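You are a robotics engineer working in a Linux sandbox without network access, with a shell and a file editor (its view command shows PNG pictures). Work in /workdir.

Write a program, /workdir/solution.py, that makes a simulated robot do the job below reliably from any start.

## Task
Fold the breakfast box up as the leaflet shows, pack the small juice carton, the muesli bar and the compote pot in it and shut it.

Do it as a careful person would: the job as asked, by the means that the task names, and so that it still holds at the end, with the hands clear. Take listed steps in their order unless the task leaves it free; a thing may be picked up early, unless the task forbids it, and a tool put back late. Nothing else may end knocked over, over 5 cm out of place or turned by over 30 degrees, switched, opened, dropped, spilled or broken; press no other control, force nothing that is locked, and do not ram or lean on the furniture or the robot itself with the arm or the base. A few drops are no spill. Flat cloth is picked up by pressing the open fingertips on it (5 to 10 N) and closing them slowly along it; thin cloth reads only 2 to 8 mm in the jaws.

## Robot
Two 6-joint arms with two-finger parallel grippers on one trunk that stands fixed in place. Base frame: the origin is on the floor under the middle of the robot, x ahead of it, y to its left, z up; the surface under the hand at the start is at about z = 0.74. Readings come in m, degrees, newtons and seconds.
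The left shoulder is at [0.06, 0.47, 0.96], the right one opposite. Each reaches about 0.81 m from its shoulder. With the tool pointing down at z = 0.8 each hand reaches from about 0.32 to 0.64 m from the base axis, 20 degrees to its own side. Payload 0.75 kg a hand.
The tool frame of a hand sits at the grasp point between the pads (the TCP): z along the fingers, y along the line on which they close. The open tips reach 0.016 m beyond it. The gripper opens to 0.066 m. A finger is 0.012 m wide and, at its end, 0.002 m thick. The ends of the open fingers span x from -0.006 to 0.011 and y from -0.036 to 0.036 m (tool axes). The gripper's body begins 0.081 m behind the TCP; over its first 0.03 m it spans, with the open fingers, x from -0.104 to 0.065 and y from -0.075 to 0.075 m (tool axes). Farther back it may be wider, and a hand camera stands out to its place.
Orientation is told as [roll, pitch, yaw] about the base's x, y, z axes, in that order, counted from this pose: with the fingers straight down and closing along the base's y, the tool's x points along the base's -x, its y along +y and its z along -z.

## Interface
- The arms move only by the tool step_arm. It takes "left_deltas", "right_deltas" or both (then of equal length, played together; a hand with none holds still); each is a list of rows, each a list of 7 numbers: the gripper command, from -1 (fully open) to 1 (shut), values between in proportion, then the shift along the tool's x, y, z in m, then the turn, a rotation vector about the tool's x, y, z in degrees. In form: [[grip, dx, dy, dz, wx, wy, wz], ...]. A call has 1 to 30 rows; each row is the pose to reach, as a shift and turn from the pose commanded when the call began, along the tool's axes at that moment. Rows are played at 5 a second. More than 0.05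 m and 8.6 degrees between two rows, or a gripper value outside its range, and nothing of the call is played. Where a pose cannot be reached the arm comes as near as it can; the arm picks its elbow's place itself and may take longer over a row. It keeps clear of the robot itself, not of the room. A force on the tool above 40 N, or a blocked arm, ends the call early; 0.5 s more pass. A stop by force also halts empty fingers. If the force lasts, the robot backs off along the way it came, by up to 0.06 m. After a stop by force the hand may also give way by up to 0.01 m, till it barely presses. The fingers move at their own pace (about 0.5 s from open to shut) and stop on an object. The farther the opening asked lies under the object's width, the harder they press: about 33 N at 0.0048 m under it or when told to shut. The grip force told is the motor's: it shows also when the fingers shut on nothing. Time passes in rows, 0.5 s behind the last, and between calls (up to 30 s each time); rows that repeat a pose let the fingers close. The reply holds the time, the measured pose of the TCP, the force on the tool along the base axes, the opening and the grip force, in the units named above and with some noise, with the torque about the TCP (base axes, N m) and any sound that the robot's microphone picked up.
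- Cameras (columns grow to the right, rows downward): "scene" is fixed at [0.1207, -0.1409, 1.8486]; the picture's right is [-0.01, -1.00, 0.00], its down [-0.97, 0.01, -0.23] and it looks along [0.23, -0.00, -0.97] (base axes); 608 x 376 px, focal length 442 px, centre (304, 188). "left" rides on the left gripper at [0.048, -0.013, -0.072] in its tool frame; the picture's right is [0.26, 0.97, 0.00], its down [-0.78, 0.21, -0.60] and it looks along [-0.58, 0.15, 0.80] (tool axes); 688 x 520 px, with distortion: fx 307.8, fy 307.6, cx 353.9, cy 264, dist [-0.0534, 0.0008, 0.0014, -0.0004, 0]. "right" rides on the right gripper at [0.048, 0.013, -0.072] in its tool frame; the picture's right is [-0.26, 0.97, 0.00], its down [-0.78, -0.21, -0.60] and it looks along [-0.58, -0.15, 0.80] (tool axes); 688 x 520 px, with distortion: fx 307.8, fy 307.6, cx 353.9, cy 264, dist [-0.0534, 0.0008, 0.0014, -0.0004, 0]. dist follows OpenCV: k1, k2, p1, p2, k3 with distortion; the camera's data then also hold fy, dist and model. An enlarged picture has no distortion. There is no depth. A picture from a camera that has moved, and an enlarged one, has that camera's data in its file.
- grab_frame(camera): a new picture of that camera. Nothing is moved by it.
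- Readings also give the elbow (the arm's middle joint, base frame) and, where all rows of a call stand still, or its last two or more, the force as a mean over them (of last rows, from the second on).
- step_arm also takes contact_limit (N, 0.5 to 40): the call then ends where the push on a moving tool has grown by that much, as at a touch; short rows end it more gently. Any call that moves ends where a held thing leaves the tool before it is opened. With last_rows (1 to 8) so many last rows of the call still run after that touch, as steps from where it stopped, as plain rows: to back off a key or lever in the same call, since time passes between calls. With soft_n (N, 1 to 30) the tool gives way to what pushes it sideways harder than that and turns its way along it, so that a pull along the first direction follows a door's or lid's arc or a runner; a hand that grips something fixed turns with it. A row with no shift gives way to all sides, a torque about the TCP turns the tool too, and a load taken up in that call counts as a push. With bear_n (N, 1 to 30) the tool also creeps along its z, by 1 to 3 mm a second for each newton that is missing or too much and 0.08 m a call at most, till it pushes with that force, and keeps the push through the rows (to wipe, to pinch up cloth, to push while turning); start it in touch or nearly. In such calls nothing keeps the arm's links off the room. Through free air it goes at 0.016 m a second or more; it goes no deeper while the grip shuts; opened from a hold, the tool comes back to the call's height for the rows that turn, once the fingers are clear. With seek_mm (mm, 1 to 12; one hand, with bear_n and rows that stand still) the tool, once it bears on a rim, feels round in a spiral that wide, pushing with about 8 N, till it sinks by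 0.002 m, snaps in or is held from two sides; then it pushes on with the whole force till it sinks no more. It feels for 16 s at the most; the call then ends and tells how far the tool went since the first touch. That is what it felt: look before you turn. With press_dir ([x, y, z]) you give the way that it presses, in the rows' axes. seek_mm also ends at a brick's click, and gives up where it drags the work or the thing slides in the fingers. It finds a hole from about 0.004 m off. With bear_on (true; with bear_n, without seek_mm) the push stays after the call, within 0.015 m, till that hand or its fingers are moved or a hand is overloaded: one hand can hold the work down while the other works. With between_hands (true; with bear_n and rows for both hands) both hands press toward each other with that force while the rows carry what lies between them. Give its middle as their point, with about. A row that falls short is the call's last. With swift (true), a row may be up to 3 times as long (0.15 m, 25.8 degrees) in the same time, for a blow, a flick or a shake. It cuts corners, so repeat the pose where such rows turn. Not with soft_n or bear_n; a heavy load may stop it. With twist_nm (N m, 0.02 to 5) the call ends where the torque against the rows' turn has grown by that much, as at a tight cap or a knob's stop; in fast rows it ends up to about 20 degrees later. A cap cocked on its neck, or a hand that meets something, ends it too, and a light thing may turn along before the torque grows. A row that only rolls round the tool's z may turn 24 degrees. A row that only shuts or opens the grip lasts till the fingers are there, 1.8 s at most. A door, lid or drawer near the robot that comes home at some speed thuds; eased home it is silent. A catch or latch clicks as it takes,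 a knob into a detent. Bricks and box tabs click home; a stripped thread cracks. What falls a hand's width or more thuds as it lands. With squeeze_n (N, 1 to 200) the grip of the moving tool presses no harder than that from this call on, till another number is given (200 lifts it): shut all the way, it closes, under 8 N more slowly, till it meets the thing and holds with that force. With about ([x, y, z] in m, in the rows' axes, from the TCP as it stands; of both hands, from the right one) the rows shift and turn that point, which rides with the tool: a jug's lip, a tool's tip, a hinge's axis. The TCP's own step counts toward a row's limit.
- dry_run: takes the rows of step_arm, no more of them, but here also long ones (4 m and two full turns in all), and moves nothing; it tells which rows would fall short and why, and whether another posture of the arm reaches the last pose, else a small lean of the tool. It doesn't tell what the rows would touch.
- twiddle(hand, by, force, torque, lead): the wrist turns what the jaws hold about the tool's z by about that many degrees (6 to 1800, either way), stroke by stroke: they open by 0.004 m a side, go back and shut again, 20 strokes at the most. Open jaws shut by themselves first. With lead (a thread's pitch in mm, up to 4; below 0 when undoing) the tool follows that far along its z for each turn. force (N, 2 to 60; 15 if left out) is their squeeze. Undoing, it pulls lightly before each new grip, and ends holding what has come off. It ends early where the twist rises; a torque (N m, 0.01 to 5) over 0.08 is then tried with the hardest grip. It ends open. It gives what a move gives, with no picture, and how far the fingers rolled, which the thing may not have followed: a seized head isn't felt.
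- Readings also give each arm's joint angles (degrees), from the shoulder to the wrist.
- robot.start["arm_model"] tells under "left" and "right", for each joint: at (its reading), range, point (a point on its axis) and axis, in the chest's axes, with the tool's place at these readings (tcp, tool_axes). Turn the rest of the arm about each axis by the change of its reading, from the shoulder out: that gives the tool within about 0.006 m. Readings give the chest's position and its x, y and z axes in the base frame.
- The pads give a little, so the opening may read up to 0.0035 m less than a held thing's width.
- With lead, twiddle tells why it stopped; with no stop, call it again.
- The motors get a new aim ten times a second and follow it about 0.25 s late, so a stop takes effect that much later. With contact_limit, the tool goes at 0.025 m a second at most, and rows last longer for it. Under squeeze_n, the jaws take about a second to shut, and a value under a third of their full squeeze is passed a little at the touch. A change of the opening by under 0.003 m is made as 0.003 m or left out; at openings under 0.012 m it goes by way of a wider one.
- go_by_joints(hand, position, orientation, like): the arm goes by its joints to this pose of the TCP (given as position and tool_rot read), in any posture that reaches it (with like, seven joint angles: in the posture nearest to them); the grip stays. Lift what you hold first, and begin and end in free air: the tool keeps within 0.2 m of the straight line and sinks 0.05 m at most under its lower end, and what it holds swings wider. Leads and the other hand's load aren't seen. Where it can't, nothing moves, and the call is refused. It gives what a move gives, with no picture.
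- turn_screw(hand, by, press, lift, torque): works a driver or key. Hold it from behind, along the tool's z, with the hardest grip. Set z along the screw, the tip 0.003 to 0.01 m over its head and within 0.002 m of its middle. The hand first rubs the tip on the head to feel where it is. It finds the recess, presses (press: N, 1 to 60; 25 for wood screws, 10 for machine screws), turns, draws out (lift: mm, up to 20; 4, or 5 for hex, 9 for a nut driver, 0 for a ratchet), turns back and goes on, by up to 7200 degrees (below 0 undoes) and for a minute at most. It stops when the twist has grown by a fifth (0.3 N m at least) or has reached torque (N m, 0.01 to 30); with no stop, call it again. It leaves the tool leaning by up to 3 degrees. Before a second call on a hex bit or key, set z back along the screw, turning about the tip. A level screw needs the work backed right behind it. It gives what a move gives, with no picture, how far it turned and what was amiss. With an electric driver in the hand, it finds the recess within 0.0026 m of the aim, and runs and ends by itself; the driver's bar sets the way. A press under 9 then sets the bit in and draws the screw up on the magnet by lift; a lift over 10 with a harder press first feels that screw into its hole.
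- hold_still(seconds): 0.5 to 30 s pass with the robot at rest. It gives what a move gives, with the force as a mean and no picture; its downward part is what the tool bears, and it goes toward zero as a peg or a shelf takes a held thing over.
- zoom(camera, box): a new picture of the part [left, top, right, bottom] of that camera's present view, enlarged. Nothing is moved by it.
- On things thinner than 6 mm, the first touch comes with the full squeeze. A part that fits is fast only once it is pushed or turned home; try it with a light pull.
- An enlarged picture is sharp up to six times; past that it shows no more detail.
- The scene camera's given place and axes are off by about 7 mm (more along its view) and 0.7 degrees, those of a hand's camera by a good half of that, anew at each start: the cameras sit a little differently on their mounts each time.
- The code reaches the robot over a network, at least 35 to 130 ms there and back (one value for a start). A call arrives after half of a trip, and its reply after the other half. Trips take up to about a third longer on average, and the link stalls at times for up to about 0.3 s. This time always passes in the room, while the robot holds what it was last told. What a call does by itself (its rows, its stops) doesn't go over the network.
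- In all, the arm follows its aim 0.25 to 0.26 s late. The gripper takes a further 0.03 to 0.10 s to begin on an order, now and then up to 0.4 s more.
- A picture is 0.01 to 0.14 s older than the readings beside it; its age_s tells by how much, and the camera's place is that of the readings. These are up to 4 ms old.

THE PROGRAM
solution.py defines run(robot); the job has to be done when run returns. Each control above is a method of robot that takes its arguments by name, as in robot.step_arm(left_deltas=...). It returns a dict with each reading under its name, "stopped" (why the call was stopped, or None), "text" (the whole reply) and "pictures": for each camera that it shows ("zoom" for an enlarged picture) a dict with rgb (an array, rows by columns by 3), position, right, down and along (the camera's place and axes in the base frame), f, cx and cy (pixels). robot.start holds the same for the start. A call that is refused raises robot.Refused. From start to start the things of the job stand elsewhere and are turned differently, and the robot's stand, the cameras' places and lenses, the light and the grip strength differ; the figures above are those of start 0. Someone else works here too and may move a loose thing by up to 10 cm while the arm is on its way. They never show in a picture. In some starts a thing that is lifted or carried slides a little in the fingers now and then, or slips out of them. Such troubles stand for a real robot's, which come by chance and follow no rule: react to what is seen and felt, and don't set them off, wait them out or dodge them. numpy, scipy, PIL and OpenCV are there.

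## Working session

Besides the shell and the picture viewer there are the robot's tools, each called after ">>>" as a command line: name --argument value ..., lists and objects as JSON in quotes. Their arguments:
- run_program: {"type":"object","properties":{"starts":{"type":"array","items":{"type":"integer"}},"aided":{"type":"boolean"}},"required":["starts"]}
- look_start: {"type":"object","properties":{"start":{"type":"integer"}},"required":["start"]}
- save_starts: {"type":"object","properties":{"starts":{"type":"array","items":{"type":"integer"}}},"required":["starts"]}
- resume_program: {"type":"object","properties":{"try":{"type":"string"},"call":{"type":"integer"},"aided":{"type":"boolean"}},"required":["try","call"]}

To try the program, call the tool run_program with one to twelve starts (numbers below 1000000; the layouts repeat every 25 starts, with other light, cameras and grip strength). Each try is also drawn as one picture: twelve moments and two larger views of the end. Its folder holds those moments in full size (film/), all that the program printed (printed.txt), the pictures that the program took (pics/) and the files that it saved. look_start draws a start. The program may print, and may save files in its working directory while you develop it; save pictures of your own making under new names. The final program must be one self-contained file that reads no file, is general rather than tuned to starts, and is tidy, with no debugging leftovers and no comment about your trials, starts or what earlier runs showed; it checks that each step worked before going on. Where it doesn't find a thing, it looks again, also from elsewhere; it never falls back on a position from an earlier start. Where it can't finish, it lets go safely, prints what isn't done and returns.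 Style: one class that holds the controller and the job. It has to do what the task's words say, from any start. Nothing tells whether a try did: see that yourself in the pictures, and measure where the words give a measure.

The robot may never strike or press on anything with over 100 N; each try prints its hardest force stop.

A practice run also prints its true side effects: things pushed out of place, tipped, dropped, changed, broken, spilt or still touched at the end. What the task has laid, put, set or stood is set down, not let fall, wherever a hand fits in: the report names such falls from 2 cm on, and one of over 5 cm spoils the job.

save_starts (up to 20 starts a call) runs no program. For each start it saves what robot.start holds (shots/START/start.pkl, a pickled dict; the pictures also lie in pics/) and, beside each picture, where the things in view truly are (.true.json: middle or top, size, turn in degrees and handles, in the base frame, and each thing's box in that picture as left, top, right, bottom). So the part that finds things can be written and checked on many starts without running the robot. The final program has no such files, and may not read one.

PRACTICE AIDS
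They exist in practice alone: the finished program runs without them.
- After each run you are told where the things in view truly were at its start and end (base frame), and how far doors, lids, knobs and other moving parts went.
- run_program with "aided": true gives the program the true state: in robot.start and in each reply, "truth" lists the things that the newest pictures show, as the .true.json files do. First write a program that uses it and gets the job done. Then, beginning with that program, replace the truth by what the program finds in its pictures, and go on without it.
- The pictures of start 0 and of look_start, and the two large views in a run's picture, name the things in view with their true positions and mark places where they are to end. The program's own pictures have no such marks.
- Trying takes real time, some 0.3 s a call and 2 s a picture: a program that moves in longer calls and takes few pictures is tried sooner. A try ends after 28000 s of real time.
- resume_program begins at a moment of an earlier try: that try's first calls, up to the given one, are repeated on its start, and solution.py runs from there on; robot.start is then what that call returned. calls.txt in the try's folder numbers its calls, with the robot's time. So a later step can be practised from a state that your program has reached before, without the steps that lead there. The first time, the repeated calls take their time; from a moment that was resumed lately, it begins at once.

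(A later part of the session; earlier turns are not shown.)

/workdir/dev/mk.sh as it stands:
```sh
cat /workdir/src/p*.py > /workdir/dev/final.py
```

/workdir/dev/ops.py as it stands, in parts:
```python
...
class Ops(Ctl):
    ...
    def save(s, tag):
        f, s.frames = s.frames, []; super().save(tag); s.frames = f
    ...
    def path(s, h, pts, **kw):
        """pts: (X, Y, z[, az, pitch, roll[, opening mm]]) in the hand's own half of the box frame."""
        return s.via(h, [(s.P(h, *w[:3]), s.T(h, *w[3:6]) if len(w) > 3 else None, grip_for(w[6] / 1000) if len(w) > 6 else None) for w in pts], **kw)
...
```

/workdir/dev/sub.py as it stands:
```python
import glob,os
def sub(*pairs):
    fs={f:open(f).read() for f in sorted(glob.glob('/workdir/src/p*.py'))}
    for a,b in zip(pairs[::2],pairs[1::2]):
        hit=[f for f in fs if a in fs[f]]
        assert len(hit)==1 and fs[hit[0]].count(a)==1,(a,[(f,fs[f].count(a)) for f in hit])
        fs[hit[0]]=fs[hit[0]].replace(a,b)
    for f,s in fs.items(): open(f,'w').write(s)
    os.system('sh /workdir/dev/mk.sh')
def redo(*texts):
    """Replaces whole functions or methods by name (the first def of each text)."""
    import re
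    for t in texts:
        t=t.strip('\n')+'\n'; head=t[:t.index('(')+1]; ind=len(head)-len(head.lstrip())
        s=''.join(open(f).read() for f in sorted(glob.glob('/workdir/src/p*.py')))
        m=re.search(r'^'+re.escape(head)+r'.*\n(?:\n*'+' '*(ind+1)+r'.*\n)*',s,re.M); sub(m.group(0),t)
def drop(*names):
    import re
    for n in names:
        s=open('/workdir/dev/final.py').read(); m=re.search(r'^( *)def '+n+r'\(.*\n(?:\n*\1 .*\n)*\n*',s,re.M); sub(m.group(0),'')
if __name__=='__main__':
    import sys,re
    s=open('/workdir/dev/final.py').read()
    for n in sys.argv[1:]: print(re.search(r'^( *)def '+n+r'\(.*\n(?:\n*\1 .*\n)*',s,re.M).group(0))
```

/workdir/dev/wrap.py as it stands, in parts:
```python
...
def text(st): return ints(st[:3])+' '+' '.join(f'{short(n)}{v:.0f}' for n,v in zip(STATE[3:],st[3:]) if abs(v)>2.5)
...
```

```bash
cd /workdir && python dev/sub.py pack offset_in_hand pick_up look_around find_article 2>&1 | head -330
```

```text
    def pack(self, name):
        """Sets an article down in its place in the box, allowing for where it sits in the fingers."""
        x, y, z, lean = PACKED[name]
        hand = self.pick_up(name)
        self.observe()
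        place, axes = self.spot("right", x, y, 0)[:2], self.tool(hand, 0, 90, lean=lean)
        axes = axes @ about(1, angle_of(-self.grasp[1][2, 2], self.grasp[1][2, 0]))
        self.move(hand, (np.r_[self.grasp[0][:2], TABLE + (z + 75) / 1000], None, None))
        self.travel(hand, self.spot(hand, 250, -30, z + 80), axes)
        self.move(hand, self.at("right", x, -30, z + 80), self.at("right", x, 0.7 * y, z + 70))
        x -= 1000 * self.offset_in_hand(hand) * axes[:, 0] @ self.vector("right", 1, 0, 0)
        self.move(hand, self.at("right", x, 0.8 * y, z + 55), self.at("right", x, y, z + 10), step=15)
        self.move(hand, self.at("right", x, y, z), step=5)
        self.grip(hand, min(GOODS[name][1] + 7, OPEN), squeeze=10)
        self.holds[hand] = None
        self.move(hand, self.at("right", x, 0.8 * y, z + 70), step=15)
        self.move(hand, self.at("right", x, -30, z + 90))
        article = find_article(self.look(hand), name, place - 0.06, place + 0.06, 1.5)
        self.move(hand, self.at(hand, 230, -30, z + 90))
        self.stand_by(hand)
        if article.score < 0.3:
            return False
        self.goods[name] = article
        askew = name != "pot" and abs(sin(article.yaw - self.box[2])) > 0.14
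        return np.abs(article.place - place).max() < 0.01 + 0.001 * self.tries and not askew

    def offset_in_hand(self, hand):
        """How far (m) along the tool's x the carried article's middle lies."""
        name, view, (tip, tool), (taken, axes) = self.holds[hand], self.look(hand), self.pose(hand), self.grasp
        if not self.carries(hand):
            raise RuntimeError(f"the {name} has left the hand")
        view.place, view.axes = taken[2] * UP + axes @ tool.T @ (view.place - tip), axes @ tool.T @ view.axes
        article = find_article(view, name, (-0.03, -0.03), (0.03, 0.03), 1.5)
        offset = article.place @ axes[:2, 0]
        return offset if article.score > (0.35 if abs(offset) > 0.006 else 0.7) else 0

    def pick_up(self, name):
        """Takes an article with the hand on its side, lifts it over the other goods and tells which hand that is."""
        if name not in self.goods and not self.look_around():
            raise RuntimeError(f"the {name} is not in sight")
        hand = "left" if self.goods[name].place[1] > 0.02 else "right"
        article = self.goods.pop(name)
        tip, axes, gap = self.grasp_for(hand, name, article)
        for above in (130, 30, 30, 30):
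            self.goods[name] = article
            back = (above + GOODS[name][2] - GRASP_HEIGHT[name]) / 1000
            self.go_to_look(hand, tip + back * axes[:, 2] / axes[2, 2], axes)
            del self.goods[name]
            seen = find_article(self.look(hand), name, article.place - 0.12, article.place + 0.12, 1.5)
            moved = np.linalg.norm(seen.place - article.place)
            if seen.score > 0.35:
                article = seen
                tip, axes, gap = self.grasp_for(hand, name, article)
            elif seen.score < 0.12 or moved > 0.02:
                raise RuntimeError(f"the {name} is not where it was seen")
            if above < 100 and moved < 0.008:
                break
        self.travel(hand, tip + (back - 0.015) * axes[:, 2] / axes[2, 2], axes, gap)
        self.settle(hand)
        self.move(hand, (tip, axes, gap), step=12)
        self.settle(hand)
        self.grip(hand, 0, squeeze=10)
        self.wait(1)
        self.holds[hand], self.grasp = name, (self.pose(hand)[0], axes)
        for height in (0, 10, 46):
            self.move(hand, (tip + height / 1000 * UP, None, None), step=15)
            if not self.carries(hand):
                raise RuntimeError(f"the {name} is not in the hand")
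        return hand

    def look_around(self):
        """Looks for the leaflet and for the goods whose places are not known; after trouble, more thoroughly."""
        scores = dict.fromkeys(GOODS.keys() - self.goods.keys(), 0.42)
        for view in self.survey():
            for name in scores:
                article = find_article(view, name, (0.2, -0.66), (0.82, 0.6), 3)
                if article.score > scores[name]:
                    self.goods[name], scores[name] = article, article.score
            scores = {name: score for name, score in scores.items() if score < 0.52 + 0.1 * self.tries}
            if not len(self.leaflet) and (place := find_leaflet(view)) is not None:
                self.leaflet = leaflet_points(place)
            if len(self.leaflet) and not scores:
                break
        self.rest(*HANDS)
        return len(self.goods) == len(GOODS)

def find_article(view, name, low, high, cell):
    """The best match for an article with its middle between these corners, on a grid of this many mm."""
    height, rim = GOODS[name][2], int(110 / cell)
    xs, ys = (np.arange(-rim, (b - a) * 1000 / cell + rim) * cell / 1000 + a for a, b in zip(low, high))
    at = plane_pixels(view, xs, ys, TABLE + height / 1000)
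    free = is_free(view, at).astype(np.float32)
    colour, red = sample(tint(view, name), at) * free, sample(view.rgb[..., 0], at) * free
    bright = np.clip(red / (cv2.dilate(cv2.blur(red, (int(15 / cell),) * 2), np.ones((rim, rim))) + 1) * 2.5 - 1, 0, 1)
    if name != "juice":
        disc = cv2.getStructuringElement(cv2.MORPH_ELLIPSE, (int(24 / cell) | 1,) * 2)
        colour = cv2.morphologyEx(colour, cv2.MORPH_CLOSE, disc)

    def match(yaw, middle):
        foot = (view.place[:2] - middle) * height / (view.place[2] - TABLE)
        coloured, lit, top = article_patterns(name, yaw, foot, cell)
        scores = cv2.filter2D(colour, -1, coloured)
        if name == "juice":
            scores *= 0.6 + 0.8 * cv2.filter2D(bright, -1, lit)
        _, score, _, (column, row) = cv2.minMaxLoc(scores[rim:-rim, rim:-rim])
        shown = (cv2.getRectSubPix(free, top.shape, (column + rim, row + rim)) * top).sum()
        return SimpleNamespace(place=np.array([xs[column + rim], ys[row + rim]]), yaw=yaw, score=score, shown=shown)

    best = match(0, np.add(low, high) / 2)
    if name != "pot":
        for turns in (np.arange(0, 360, 20), np.arange(0, 360, 15), np.arange(-9, 10, 3), (-1.5, 0, 1.5)):
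            best = max([match(best.yaw + angle, best.place) for angle in turns], key=lambda found: found.score)
    return best
```

View /workdir/dev/ends0.png

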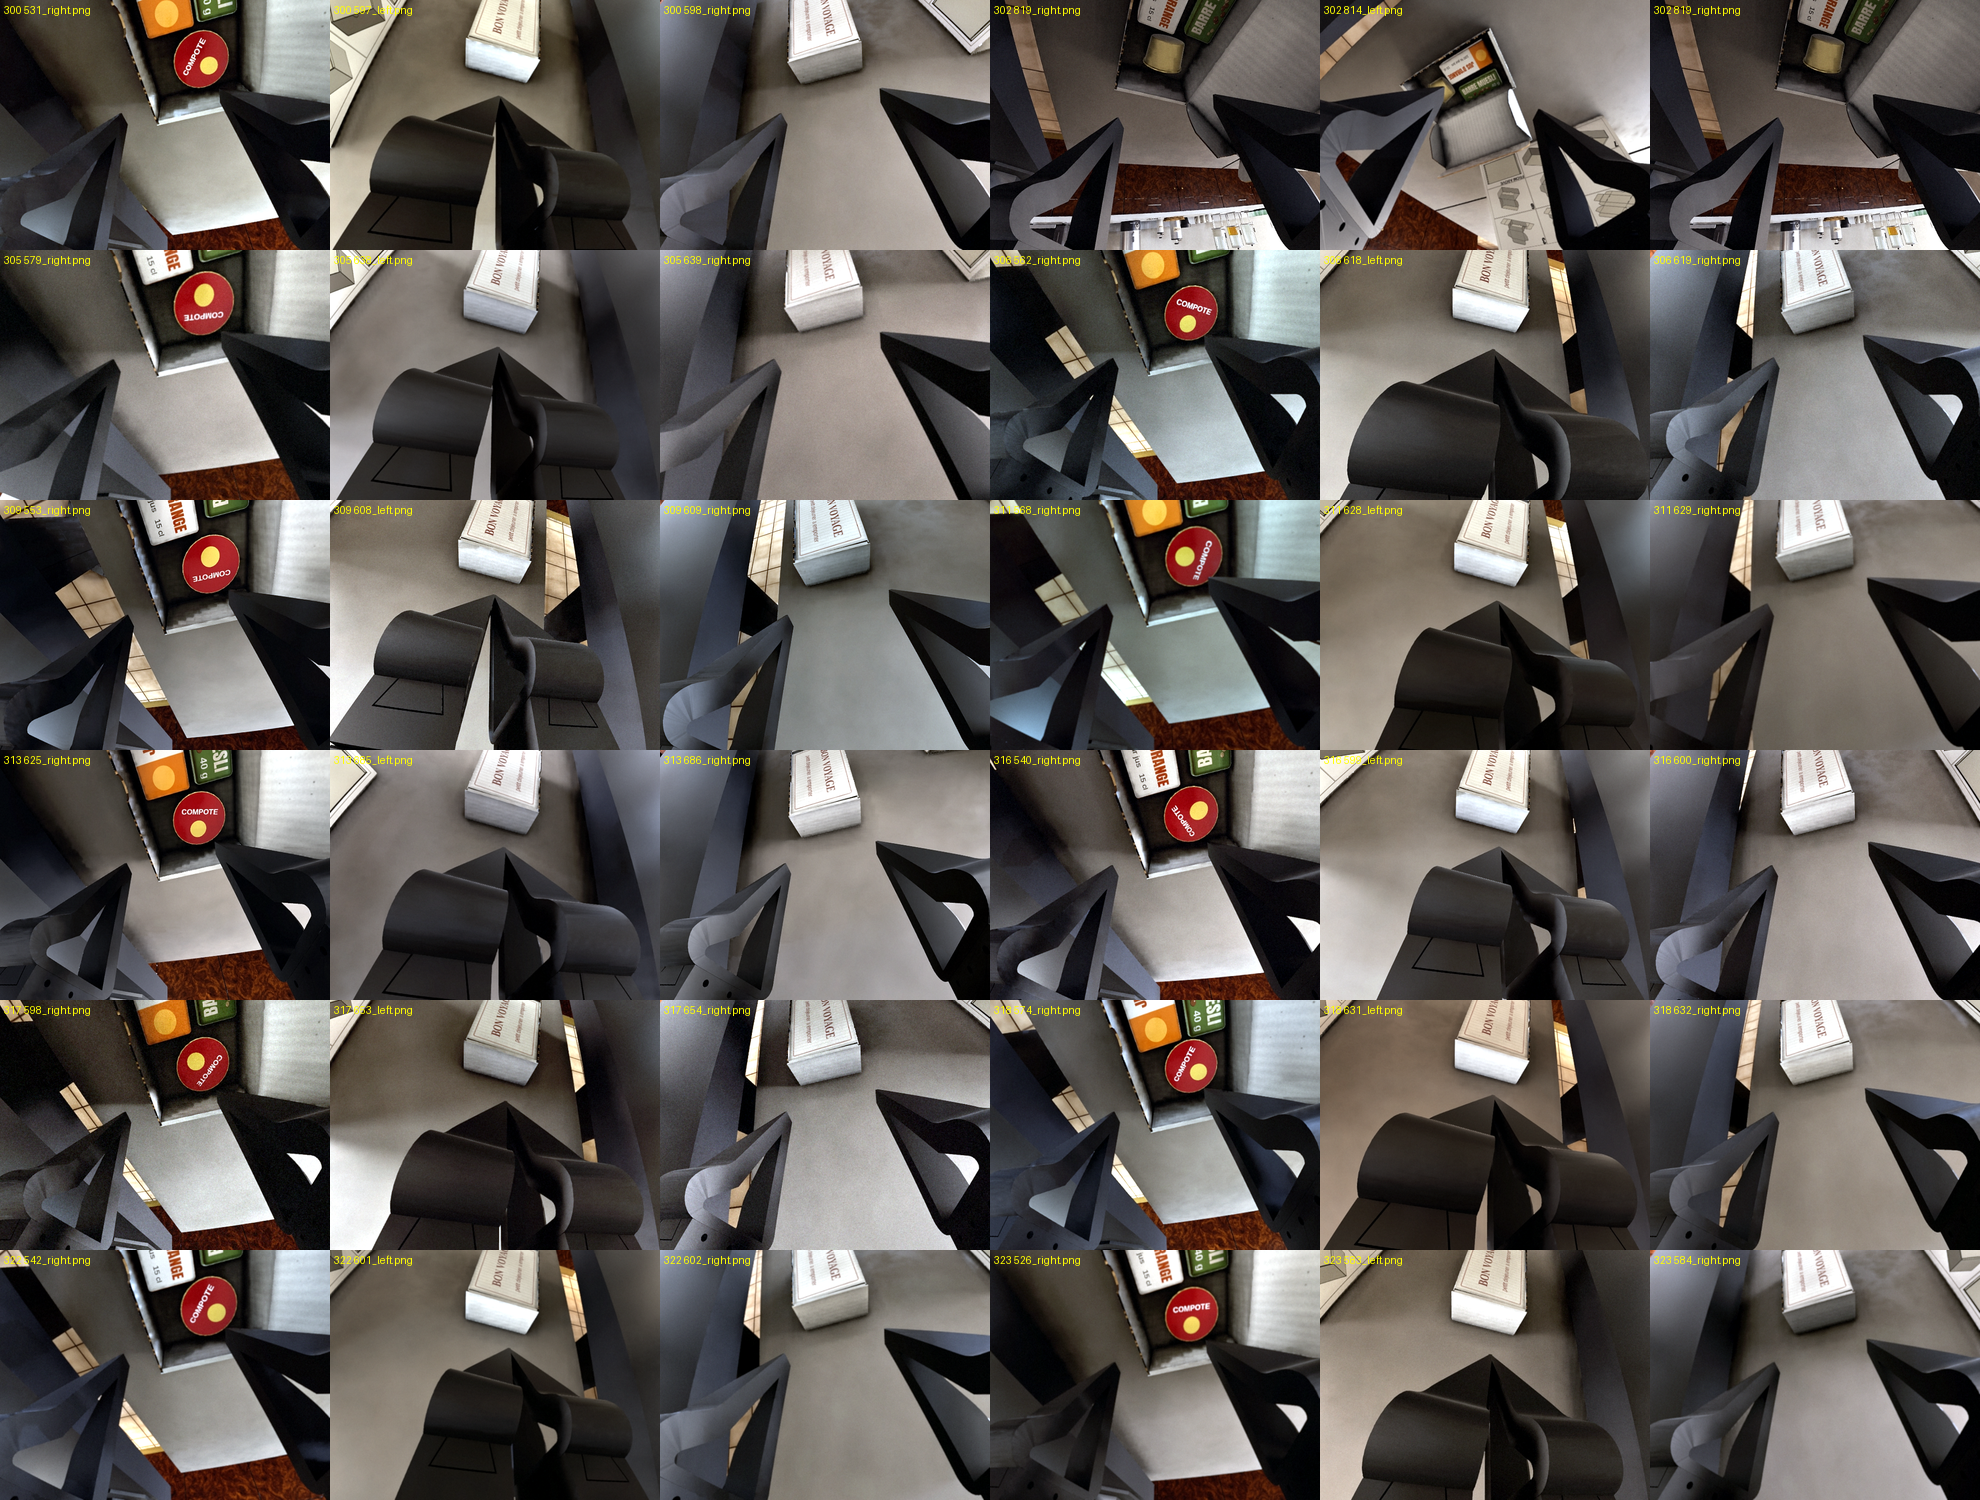

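```bash
cd /workdir && ls runs/083_start302/pics | grep png | tr '\n' ' '; echo; wc -l runs/083_start302/calls.txt; sed -n 440,560p runs/083_start302/calls.txt | cut -c1-160
```

```text
000_left.png 000_right.png 000_scene.png 006_scene.png 008_zoom.png 012_left.png 015_left.png 019_left.png 023_left.png 027_left.png 031_left.png 033_left.png 038_right.png 042_right.png 046_right.png 049_right.png 053_right.png 057_right.png 060_right.png 062_zoom.png 065_left.png 066_right.png 068_left.png 069_right.png 070_scene.png 072_scene.png 074_zoom.png 075_left.png 076_right.png 080_right.png 083_right.png 106_left.png 109_left.png 128_right.png 131_right.png 148_zoom.png 149_left.png 150_right.png 163_zoom.png 164_left.png 165_right.png 166_zoom.png 168_left.png 169_right.png 182_zoom.png 183_left.png 184_right.png 196_zoom.png 197_left.png 198_right.png 215_zoom.png 216_left.png 217_right.png 231_zoom.png 232_left.png 233_right.png 244_zoom.png 245_left.png 246_right.png 268_zoom.png 269_left.png 270_right.png 283_zoom.png 284_left.png 285_right.png 293_zoom.png 294_left.png 295_right.png 301_zoom.png 302_left.png 303_right.png 310_zoom.png 311_left.png 312_right.png 320_zoom.png 321_left.png 322_right.png 349_zoom.png 350_left.png 351_right.png 357_zoom.png 358_left.png 359_right.png 366_zoom.png 367_left.png 368_right.png 375_zoom.png 376_left.png 377_right.png 383_zoom.png 384_left.png 385_right.png 408_zoom.png 409_left.png 410_right.png 416_zoom.png 417_left.png 418_right.png 425_zoom.png 426_left.png 427_right.png 445_zoom.png 446_left.png 447_right.png 450_zoom.png 451_left.png 452_right.png 454_scene.png 455_left.png 456_right.png 462_zoom.png 463_left.png 464_right.png 483_zoom.png 484_left.png 485_right.png 488_left.png 491_left.png 502_zoom.png 503_left.png 504_right.png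 508_left.png 514_left.png 519_right.png 522_right.png 532_zoom.png 533_left.png 534_right.png 538_right.png 544_right.png 549_right.png 552_right.png 561_zoom.png 562_left.png 563_right.png 567_right.png 573_right.png 577_scene.png 578_zoom.png 579_zoom.png 582_right.png 585_right.png 588_right.png 591_right.png 594_right.png 598_left.png 601_left.png 604_left.png 607_left.png 610_left.png 616_right.png 628_scene.png 629_zoom.png 630_zoom.png 633_right.png 636_right.png 639_right.png 642_right.png 645_right.png 649_left.png 652_left.png 655_left.png 658_left.png 661_left.png 667_right.png 679_scene.png 680_zoom.png 681_zoom.png 684_right.png 687_right.png 690_right.png 693_right.png 696_right.png 700_left.png 703_left.png 706_left.png 709_left.png 712_left.png 717_right.png 730_scene.png 731_zoom.png 732_zoom.png 735_right.png 738_right.png 741_right.png 744_right.png 747_right.png 751_left.png 754_left.png 757_left.png 760_left.png 763_left.png 768_right.png 781_scene.png 782_zoom.png 783_zoom.png 786_right.png 789_right.png 792_right.png 795_right.png 798_right.png 802_left.png 805_left.png 808_left.png 811_left.png 814_left.png 819_right.png 
775 runs/083_start302/calls.txt
440 730.6 s hold_still
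441 730.7 s grab_frame
442 731.8 s step_arm
443 732.6 s step_arm
444 733.4 s step_arm
445 734.6 s step_arm
446 737.5 s step_arm
447 739.1 s hold_still
448 739.9 s step_arm
449 740.7 s step_arm
450 741.9 s step_arm
451 742.0 s zoom
452 742.0 s grab_frame
453 742.1 s grab_frame
454 744.7 s step_arm
455 749.5 s step_arm
456 752.1 s step_arm
457 752.2 s grab_frame
458 754.1 s step_arm
459 755.3 s step_arm
460 757.1 s step_arm
461 758.7 s step_arm
462 759.7 s step_arm
463 759.8 s grab_frame
464 762.0 s step_arm
465 766.0 s step_arm
466 771.6 s step_arm
467 772.6 s hold_still
468 772.7 s grab_frame
469 774.6 s step_arm
470 775.7 s hold_still
471 775.7 s grab_frame
472 777.1 s step_arm
473 778.5 s step_arm
474 779.2 s step_arm
475 781.8 s step_arm
476 783.4 s hold_still
477 784.2 s step_arm
478 785.0 s step_arm
479 786.1 s step_arm
480 786.2 s zoom
481 786.3 s grab_frame
482 786.4 s grab_frame
483 788.6 s step_arm
484 792.2 s step_arm
485 795.0 s step_arm
486 795.1 s grab_frame
487 797.3 s step_arm
488 798.6 s step_arm
489 799.9 s step_arm
490 801.5 s step_arm
491 802.3 s step_arm
492 802.4 s grab_frame
493 805.2 s step_arm
494 808.0 s step_arm
495 813.0 s step_arm
496 814.1 s hold_still
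497 814.2 s grab_frame
498 815.7 s step_arm
499 816.8 s hold_still
500 816.8 s grab_frame
501 817.7 s step_arm
502 818.9 s step_arm
503 820.9 s step_arm
504 822.5 s hold_still
505 823.4 s step_arm
506 824.1 s step_arm
507 825.3 s step_arm
508 825.4 s zoom
509 825.5 s grab_frame
510 825.6 s grab_frame
511 828.0 s step_arm
512 831.8 s step_arm
513 834.7 s step_arm
514 834.8 s grab_frame
515 836.6 s step_arm
516 837.8 s step_arm
517 839.0 s step_arm
518 840.6 s step_arm
519 841.6 s step_arm
520 841.7 s grab_frame
521 843.7 s step_arm
522 846.8 s step_arm
523 852.1 s step_arm
524 852.2 s grab_frame
525 852.3 s zoom
526 852.5 s zoom
527 854.6 s step_arm
528 855.7 s hold_still
529 855.8 s grab_frame
530 857.5 s step_arm
531 858.6 s hold_still
532 858.6 s grab_frame
533 860.4 s step_arm
534 861.4 s hold_still
535 861.5 s grab_frame
536 864.8 s step_arm
537 865.9 s hold_still
538 866.0 s grab_frame
539 868.1 s step_arm
540 869.1 s hold_still
541 869.2 s grab_frame
542 873.1 s step_arm
543 875.1 s step_arm
544 876.2 s hold_still
545 876.3 s grab_frame
546 878.0 s step_arm
547 879.0 s hold_still
548 879.1 s grab_frame
549 880.8 s step_arm
550 881.9 s hold_still
551 882.0 s grab_frame
552 885.3 s step_arm
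553 886.4 s hold_still
554 886.4 s grab_frame
555 888.6 s step_arm
556 889.7 s hold_still
557 889.8 s grab_frame
558 893.7 s step_arm
559 894.5 s step_arm
560 899.4 s step_arm
```

```bash
cd /workdir; python dev/mont.py 4 083_start302:544-573 && cat dev/mont.py | head -30
```

```text
8
import sys,glob,os
from PIL import Image,ImageDraw,ImageOps
# usage: mont.py cols run:lo-hi ...
cols=int(sys.argv[1]); ps=[]
for a in sys.argv[2:]:
    r,rng=a.split(':')
    for part in rng.split(','):
        lo,hi=(map(int,part.split('-')) if '-' in part else (int(part),)*2)
        ps+=[p for p in sorted(glob.glob('/workdir/runs/'+r+'/pics/*.png')) if lo<=int(os.path.basename(p).split('_')[0])<=hi]
W=min(1600//cols,640);H=W*3//4
im=Image.new('RGB',(cols*W,-(-len(ps)//cols)*H))
for i,p in enumerate(ps):
    t=ImageOps.autocontrast(Image.open(p).convert('RGB'),1).point(lambda v:255*(v/255)**0.7); t.thumbnail((W,H),Image.LANCZOS)
    ImageDraw.Draw(t).text((4,4),p.split('start')[-1].replace('/pics/',' '),fill=(255,255,0)); im.paste(t,(i%cols*W,i//cols*H))
im.save('/workdir/dev/a.png'); print(len(ps))
```

View /workdir/dev/a.png

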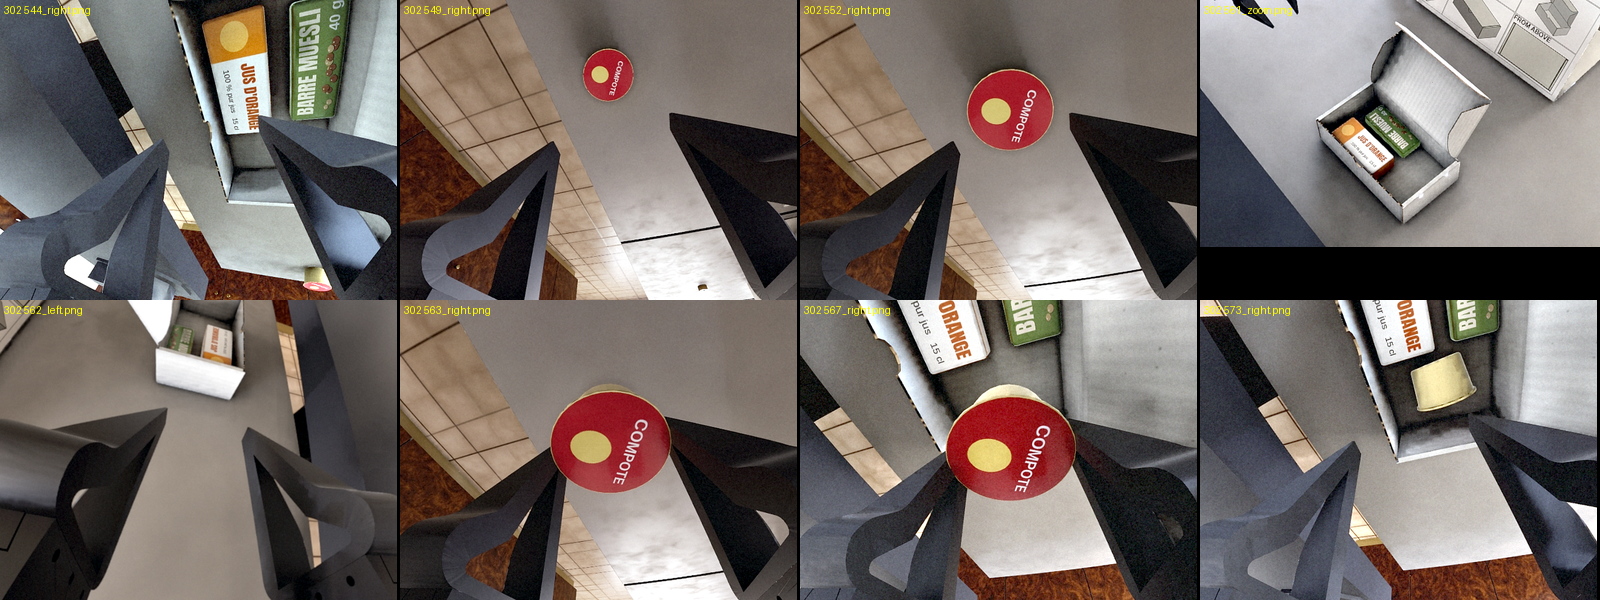

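```bash
cd /workdir && cat > dev/potpics.py <<'EOF'
import sys,glob,os,json
import numpy as np
from PIL import Image,ImageDraw,ImageOps
ps=[]
for r in sorted(sum([glob.glob('/workdir/runs/'+a) for a in sys.argv[1:]],[])):
    L=sorted(glob.glob(r+'/pics/*.png'))
    L=[p for p in L if int(os.path.basename(p).split('_')[0])>430 and ('left' in p or 'right' in p)]
    got=[]
    for p in L:
        a=np.asarray(Image.open(p).convert('RGB')).astype(float)
        red=((a[...,0]>1.8*a[...,1]+5)&(a[...,0]>1.5*a[...,2])&(a[...,2]>=0.8*a[...,1]))[150:350,250:480]
        if red.sum()>15000: got.append(p)
    ps+=got[-2:]
cols=8;W=240;H=240
im=Image.new('RGB',(cols*W,-(-len(ps)//cols)*H))
for i,p in enumerate(ps):
    t=ImageOps.autocontrast(Image.open(p).convert('RGB'),1).point(lambda v:255*(v/255)**0.7).crop((190,70,520,400)); t=t.resize((W,H),Image.LANCZOS)
    ImageDraw.Draw(t).text((4,4),p.split('start')[-1].replace('/pics/',' '),fill=(255,255,0)); im.paste(t,(i%cols*W,i//cols*H))
im.save('/workdir/dev/a.png'); print(len(ps))
EOF
python dev/potpics.py '083*' '081*'; grep -n "GOODS\b *=\|GRASP_HEIGHT *=\|PACKED *=" -A3 src/*.py | head -30; python dev/sub.py grasp_for carries
```

```text
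42
src/p1_geometry.py:179:GOODS = {"bar": (100, 40, 18), "juice": (105, 47, 33), "pot": (58, 58, 35)}
src/p1_geometry.py-180-
src/p1_geometry.py-181-
src/p1_geometry.py-182-def blank_panels():
--
src/p3_control.py:17:GRASP_HEIGHT = {"bar": 4, "juice": 18, "pot": 22}
src/p3_control.py:18:PACKED = {"bar": (-32, 31, 12, 20), "juice": (-33, -20, 25, -15), "pot": (54, 6, 24, 0)}  # fingertips' X, Y, z, lean
src/p3_control.py-19-END = {"back": 1, "front": -1}
src/p3_control.py-20-LID_BACK = -34
src/p3_control.py-21-TUCK_RANGE = (0, 76)  # where the tuck flap can be at rest
    def grasp_for(self, hand, name, article):
        """The most upright grasp across an article's width that is within reach and clear of other things."""
        radial, width = angle_of(*(article.place - shoulder(hand)[:2])), GOODS[name][1]
        yaws = ([(radial + swing, 0) for swing in range(-150, 151, 15)] if name == "pot" else
                [(article.yaw + flip + skew, skew) for flip in (0, 180) for skew in (0, -10, 10, -20, 20)])
        options = sorted((abs(tilt) + 3 * abs(lean) + 2 * abs(skew) + abs(wrap(yaw - radial)) / 12, yaw, tilt, lean)
                         for (yaw, skew), tilt, lean in product(yaws, range(-50, 51, 10), (0, -8, 8, -16, 16)))
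        obstacles, grasps = self.obstacles(hand), []
        obstacles = obstacles[obstacles[:, 2] > TABLE + 0.005]
        for _, yaw, tilt, lean in options:
            axes = about(2, yaw) @ about(0, lean) @ about(1, tilt) @ DOWNWARD
            height = max(GRASP_HEIGHT[name], 4 + np.abs(axes[2, :2]) @ [6, OPEN / 2])
            tip = np.r_[article.place + 0.01 * axes[:2, 2], TABLE + height / 1000]
            farther = tip + 0.008 * about(2, radial)[:, 0]
            if self.reaches(hand, (farther, axes, OPEN), (farther + 0.05 * UP, axes, OPEN), (tip, axes, OPEN)):
                narrow = min(width + 9, OPEN)
                rooms = [clearance(tip, axes, gap, obstacles) for gap in (width, narrow, OPEN)]
                if min(rooms) > 3:
                    return tip, axes, OPEN
                grasps += [(min(rooms), tip, axes, OPEN), (min(rooms[:2]) - 2, tip, axes, narrow)]
                if len(grasps) > 300:
                    break
        if not grasps:
            raise RuntimeError(f"the {name} is out of reach")
        return max(grasps, key=lambda grasp: min(grasp[0], 2))[1:]

    def carries(self, hand):
        if self.reply[f"{hand}_grasp_force"] <= 3:
            self.wait(1)
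        return self.width(hand) > 12 and self.reply[f"{hand}_grasp_force"] > 3
```

View /workdir/dev/a.png

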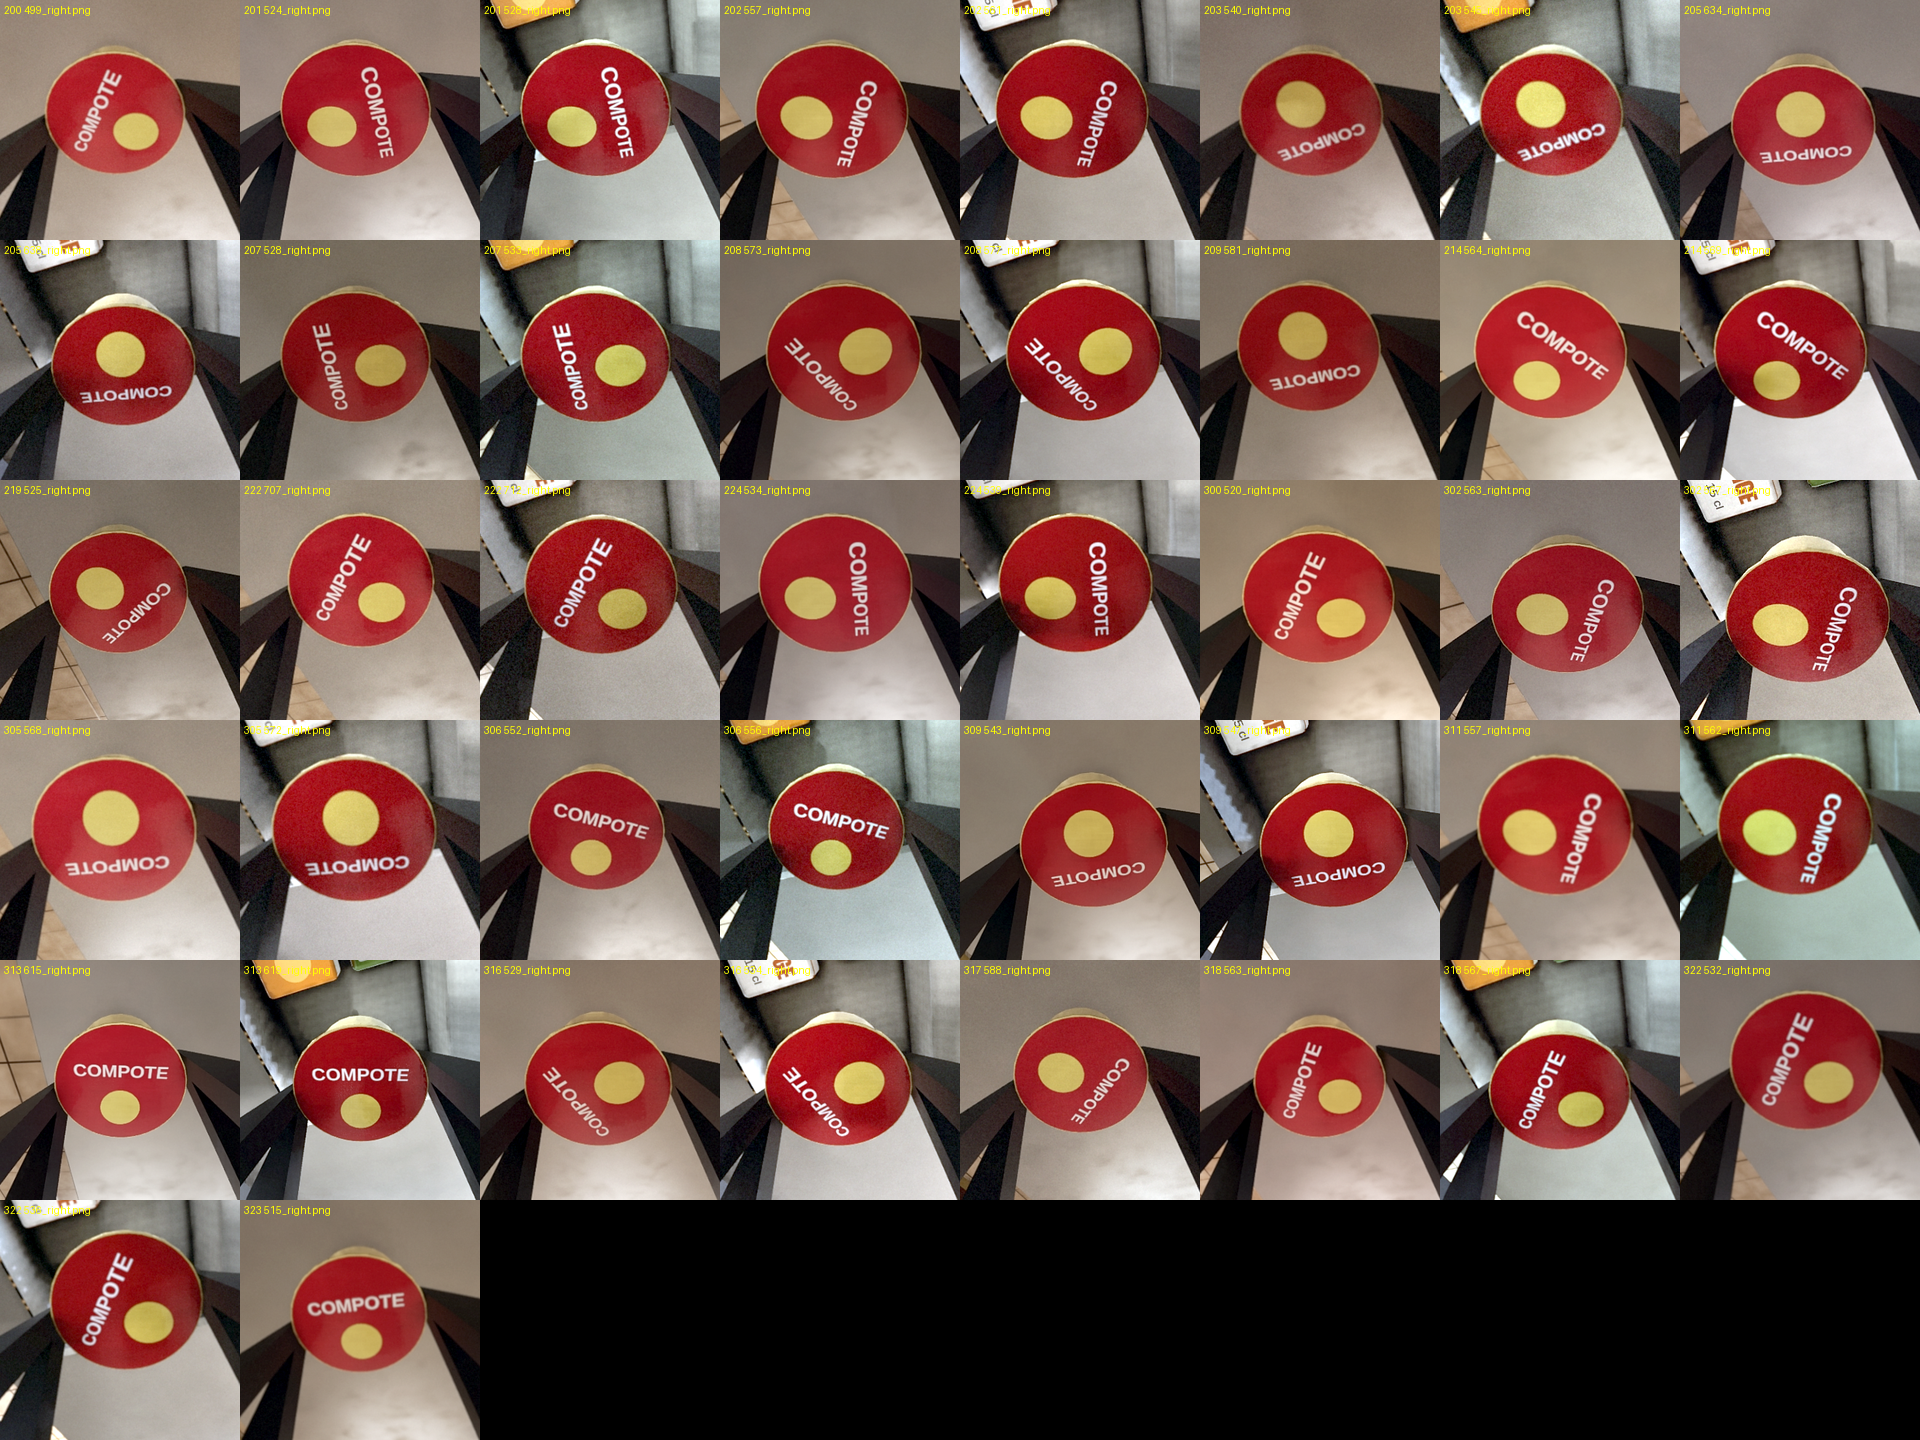

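```bash
cd /workdir && python - <<'EOF'
from PIL import Image,ImageOps
ims=[ImageOps.autocontrast(Image.open(f'runs/083_start302/pics/{n}_right.png').convert('RGB'),1).point(lambda v:255*(v/255)**0.55) for n in (563,567,573)]
W=Image.new('RGB',(1950,900))
for i,im in enumerate(ims):
    W.paste(im.crop((180,0,540,500)).resize((648,900),Image.LANCZOS),(650*i,0))
W.save('dev/a.png')
EOF
ls runs/083_start302/film; cat runs/083_start302/printed.txt; python dev/sub.py move grip run attempt | head -150
```

```text
00_0s.png
01_43s.png
02_85s.png
03_138s.png
04_219s.png
05_342s.png
06_531s.png
07_660s.png
08_777s.png
09_914s.png
10_1041s.png
11_1168s.png
Trouble: the pot is not where it was seen
Trouble: the pot is not where it was seen
Trouble: the pot is not where it was seen
Trouble: the pot is not where it was seen
Trouble: the pot is not where it was seen
Not done: pack the pot, square the wings, shut the lid
    def move(self, hand, *waypoints, step=30, push=0 * UP, **options):
        self.play({hand: self.route(hand, *waypoints, step=step)}, {hand: push}, **options)

    def grip(self, hand, gap, squeeze=200):
        self.gap[hand] = gap
        self.drive("step_arm", squeeze_n=squeeze, **{f"{hand}_deltas": [[1 - 2 * gap / OPEN] + [0.0] * 6] * 3})

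def run(robot):
    BreakfastPacker(robot).work()

    def attempt(self, step, *arguments):
        """Repeats a step until its own check says that it has worked."""
        for self.tries in range(6):
            try:
                if step(*arguments):
                    return True
            except (RuntimeError, self.robot.Refused) as trouble:
                print(f"Trouble: {trouble}")
                self.withdraw()
        return False
```

View /workdir/dev/a.png

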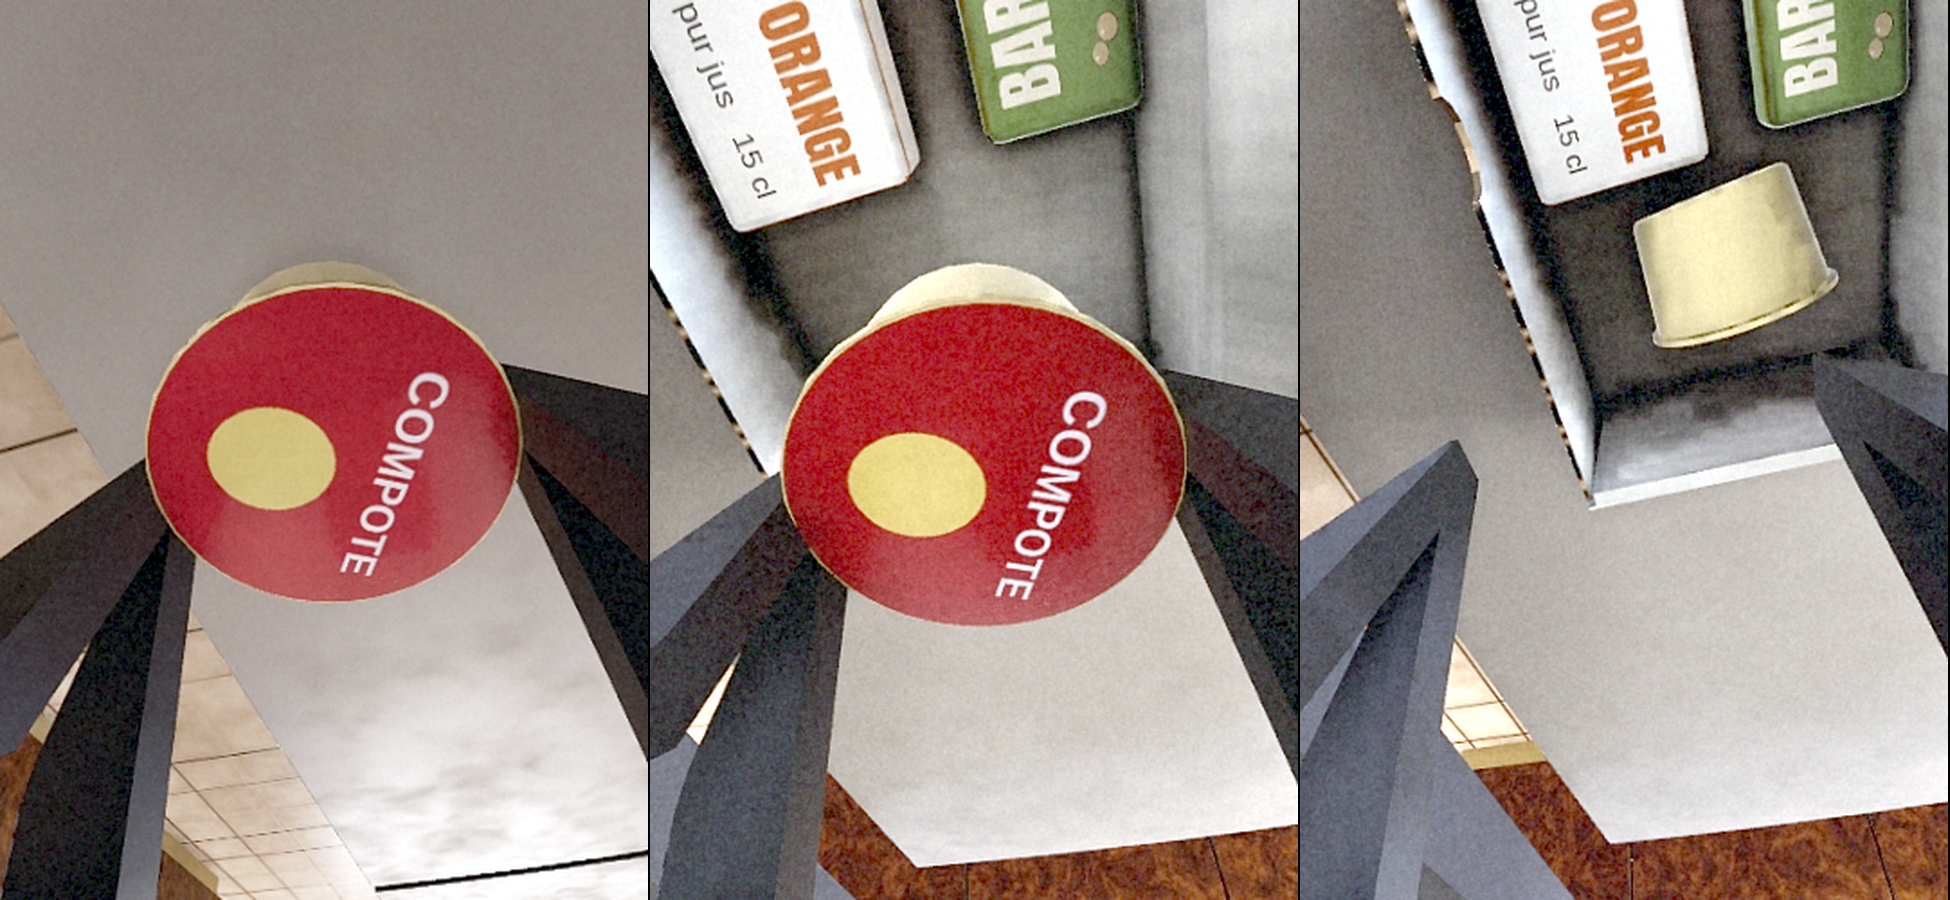

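```bash
cd /workdir && cat runs/083_start302/pics/567_right.json; echo; cat runs/083_start302/pics/573_right.json; echo; sed -n 168,181p src/p1_geometry.py; cat dev/solution_wrapper.py | head -120
```

```text
{"position": [0.3712, -0.0224, 0.9168], "right": [0.9828, -0.1708, 0.0702], "down": [-0.1793, -0.7915, 0.5842], "along": [-0.0442, -0.5868, -0.8085], "f": 307.8, "cx": 353.9, "cy": 264.0, "fy": 307.6, "dist": [-0.0534, 0.0008, 0.0014, -0.0004, 0], "model": "radial", "age_s": 0.041}
{"position": [0.3343, -0.0117, 0.9375], "right": [0.9824, -0.1722, 0.072], "down": [-0.1816, -0.794, 0.5801], "along": [-0.0426, -0.583, -0.8113], "f": 307.8, "cx": 353.9, "cy": 264.0, "fy": 307.6, "dist": [-0.0534, 0.0008, 0.0014, -0.0004, 0], "model": "radial", "age_s": 0.029}


def clearance(tip, axes, gap, obstacles):
    """How far (mm) the hand keeps from these points, the plate and the table."""
    room = min(headroom(tip, axes, gap), 1000 * (tip[2] - TABLE))
    return min(distance_to(tip, axes, gap, obstacles), room) if room > 0 else room - 100


# ---------------------------------------------------------------------------------------------------- the things

CARD = 1.6
GOODS = {"bar": (100, 40, 18), "juice": (105, 47, 33), "pot": (58, 58, 35)}


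import sys; sys.path.insert(0,'/workdir/dev')
import wrap
run = wrap.runner(max_tries=4)
```

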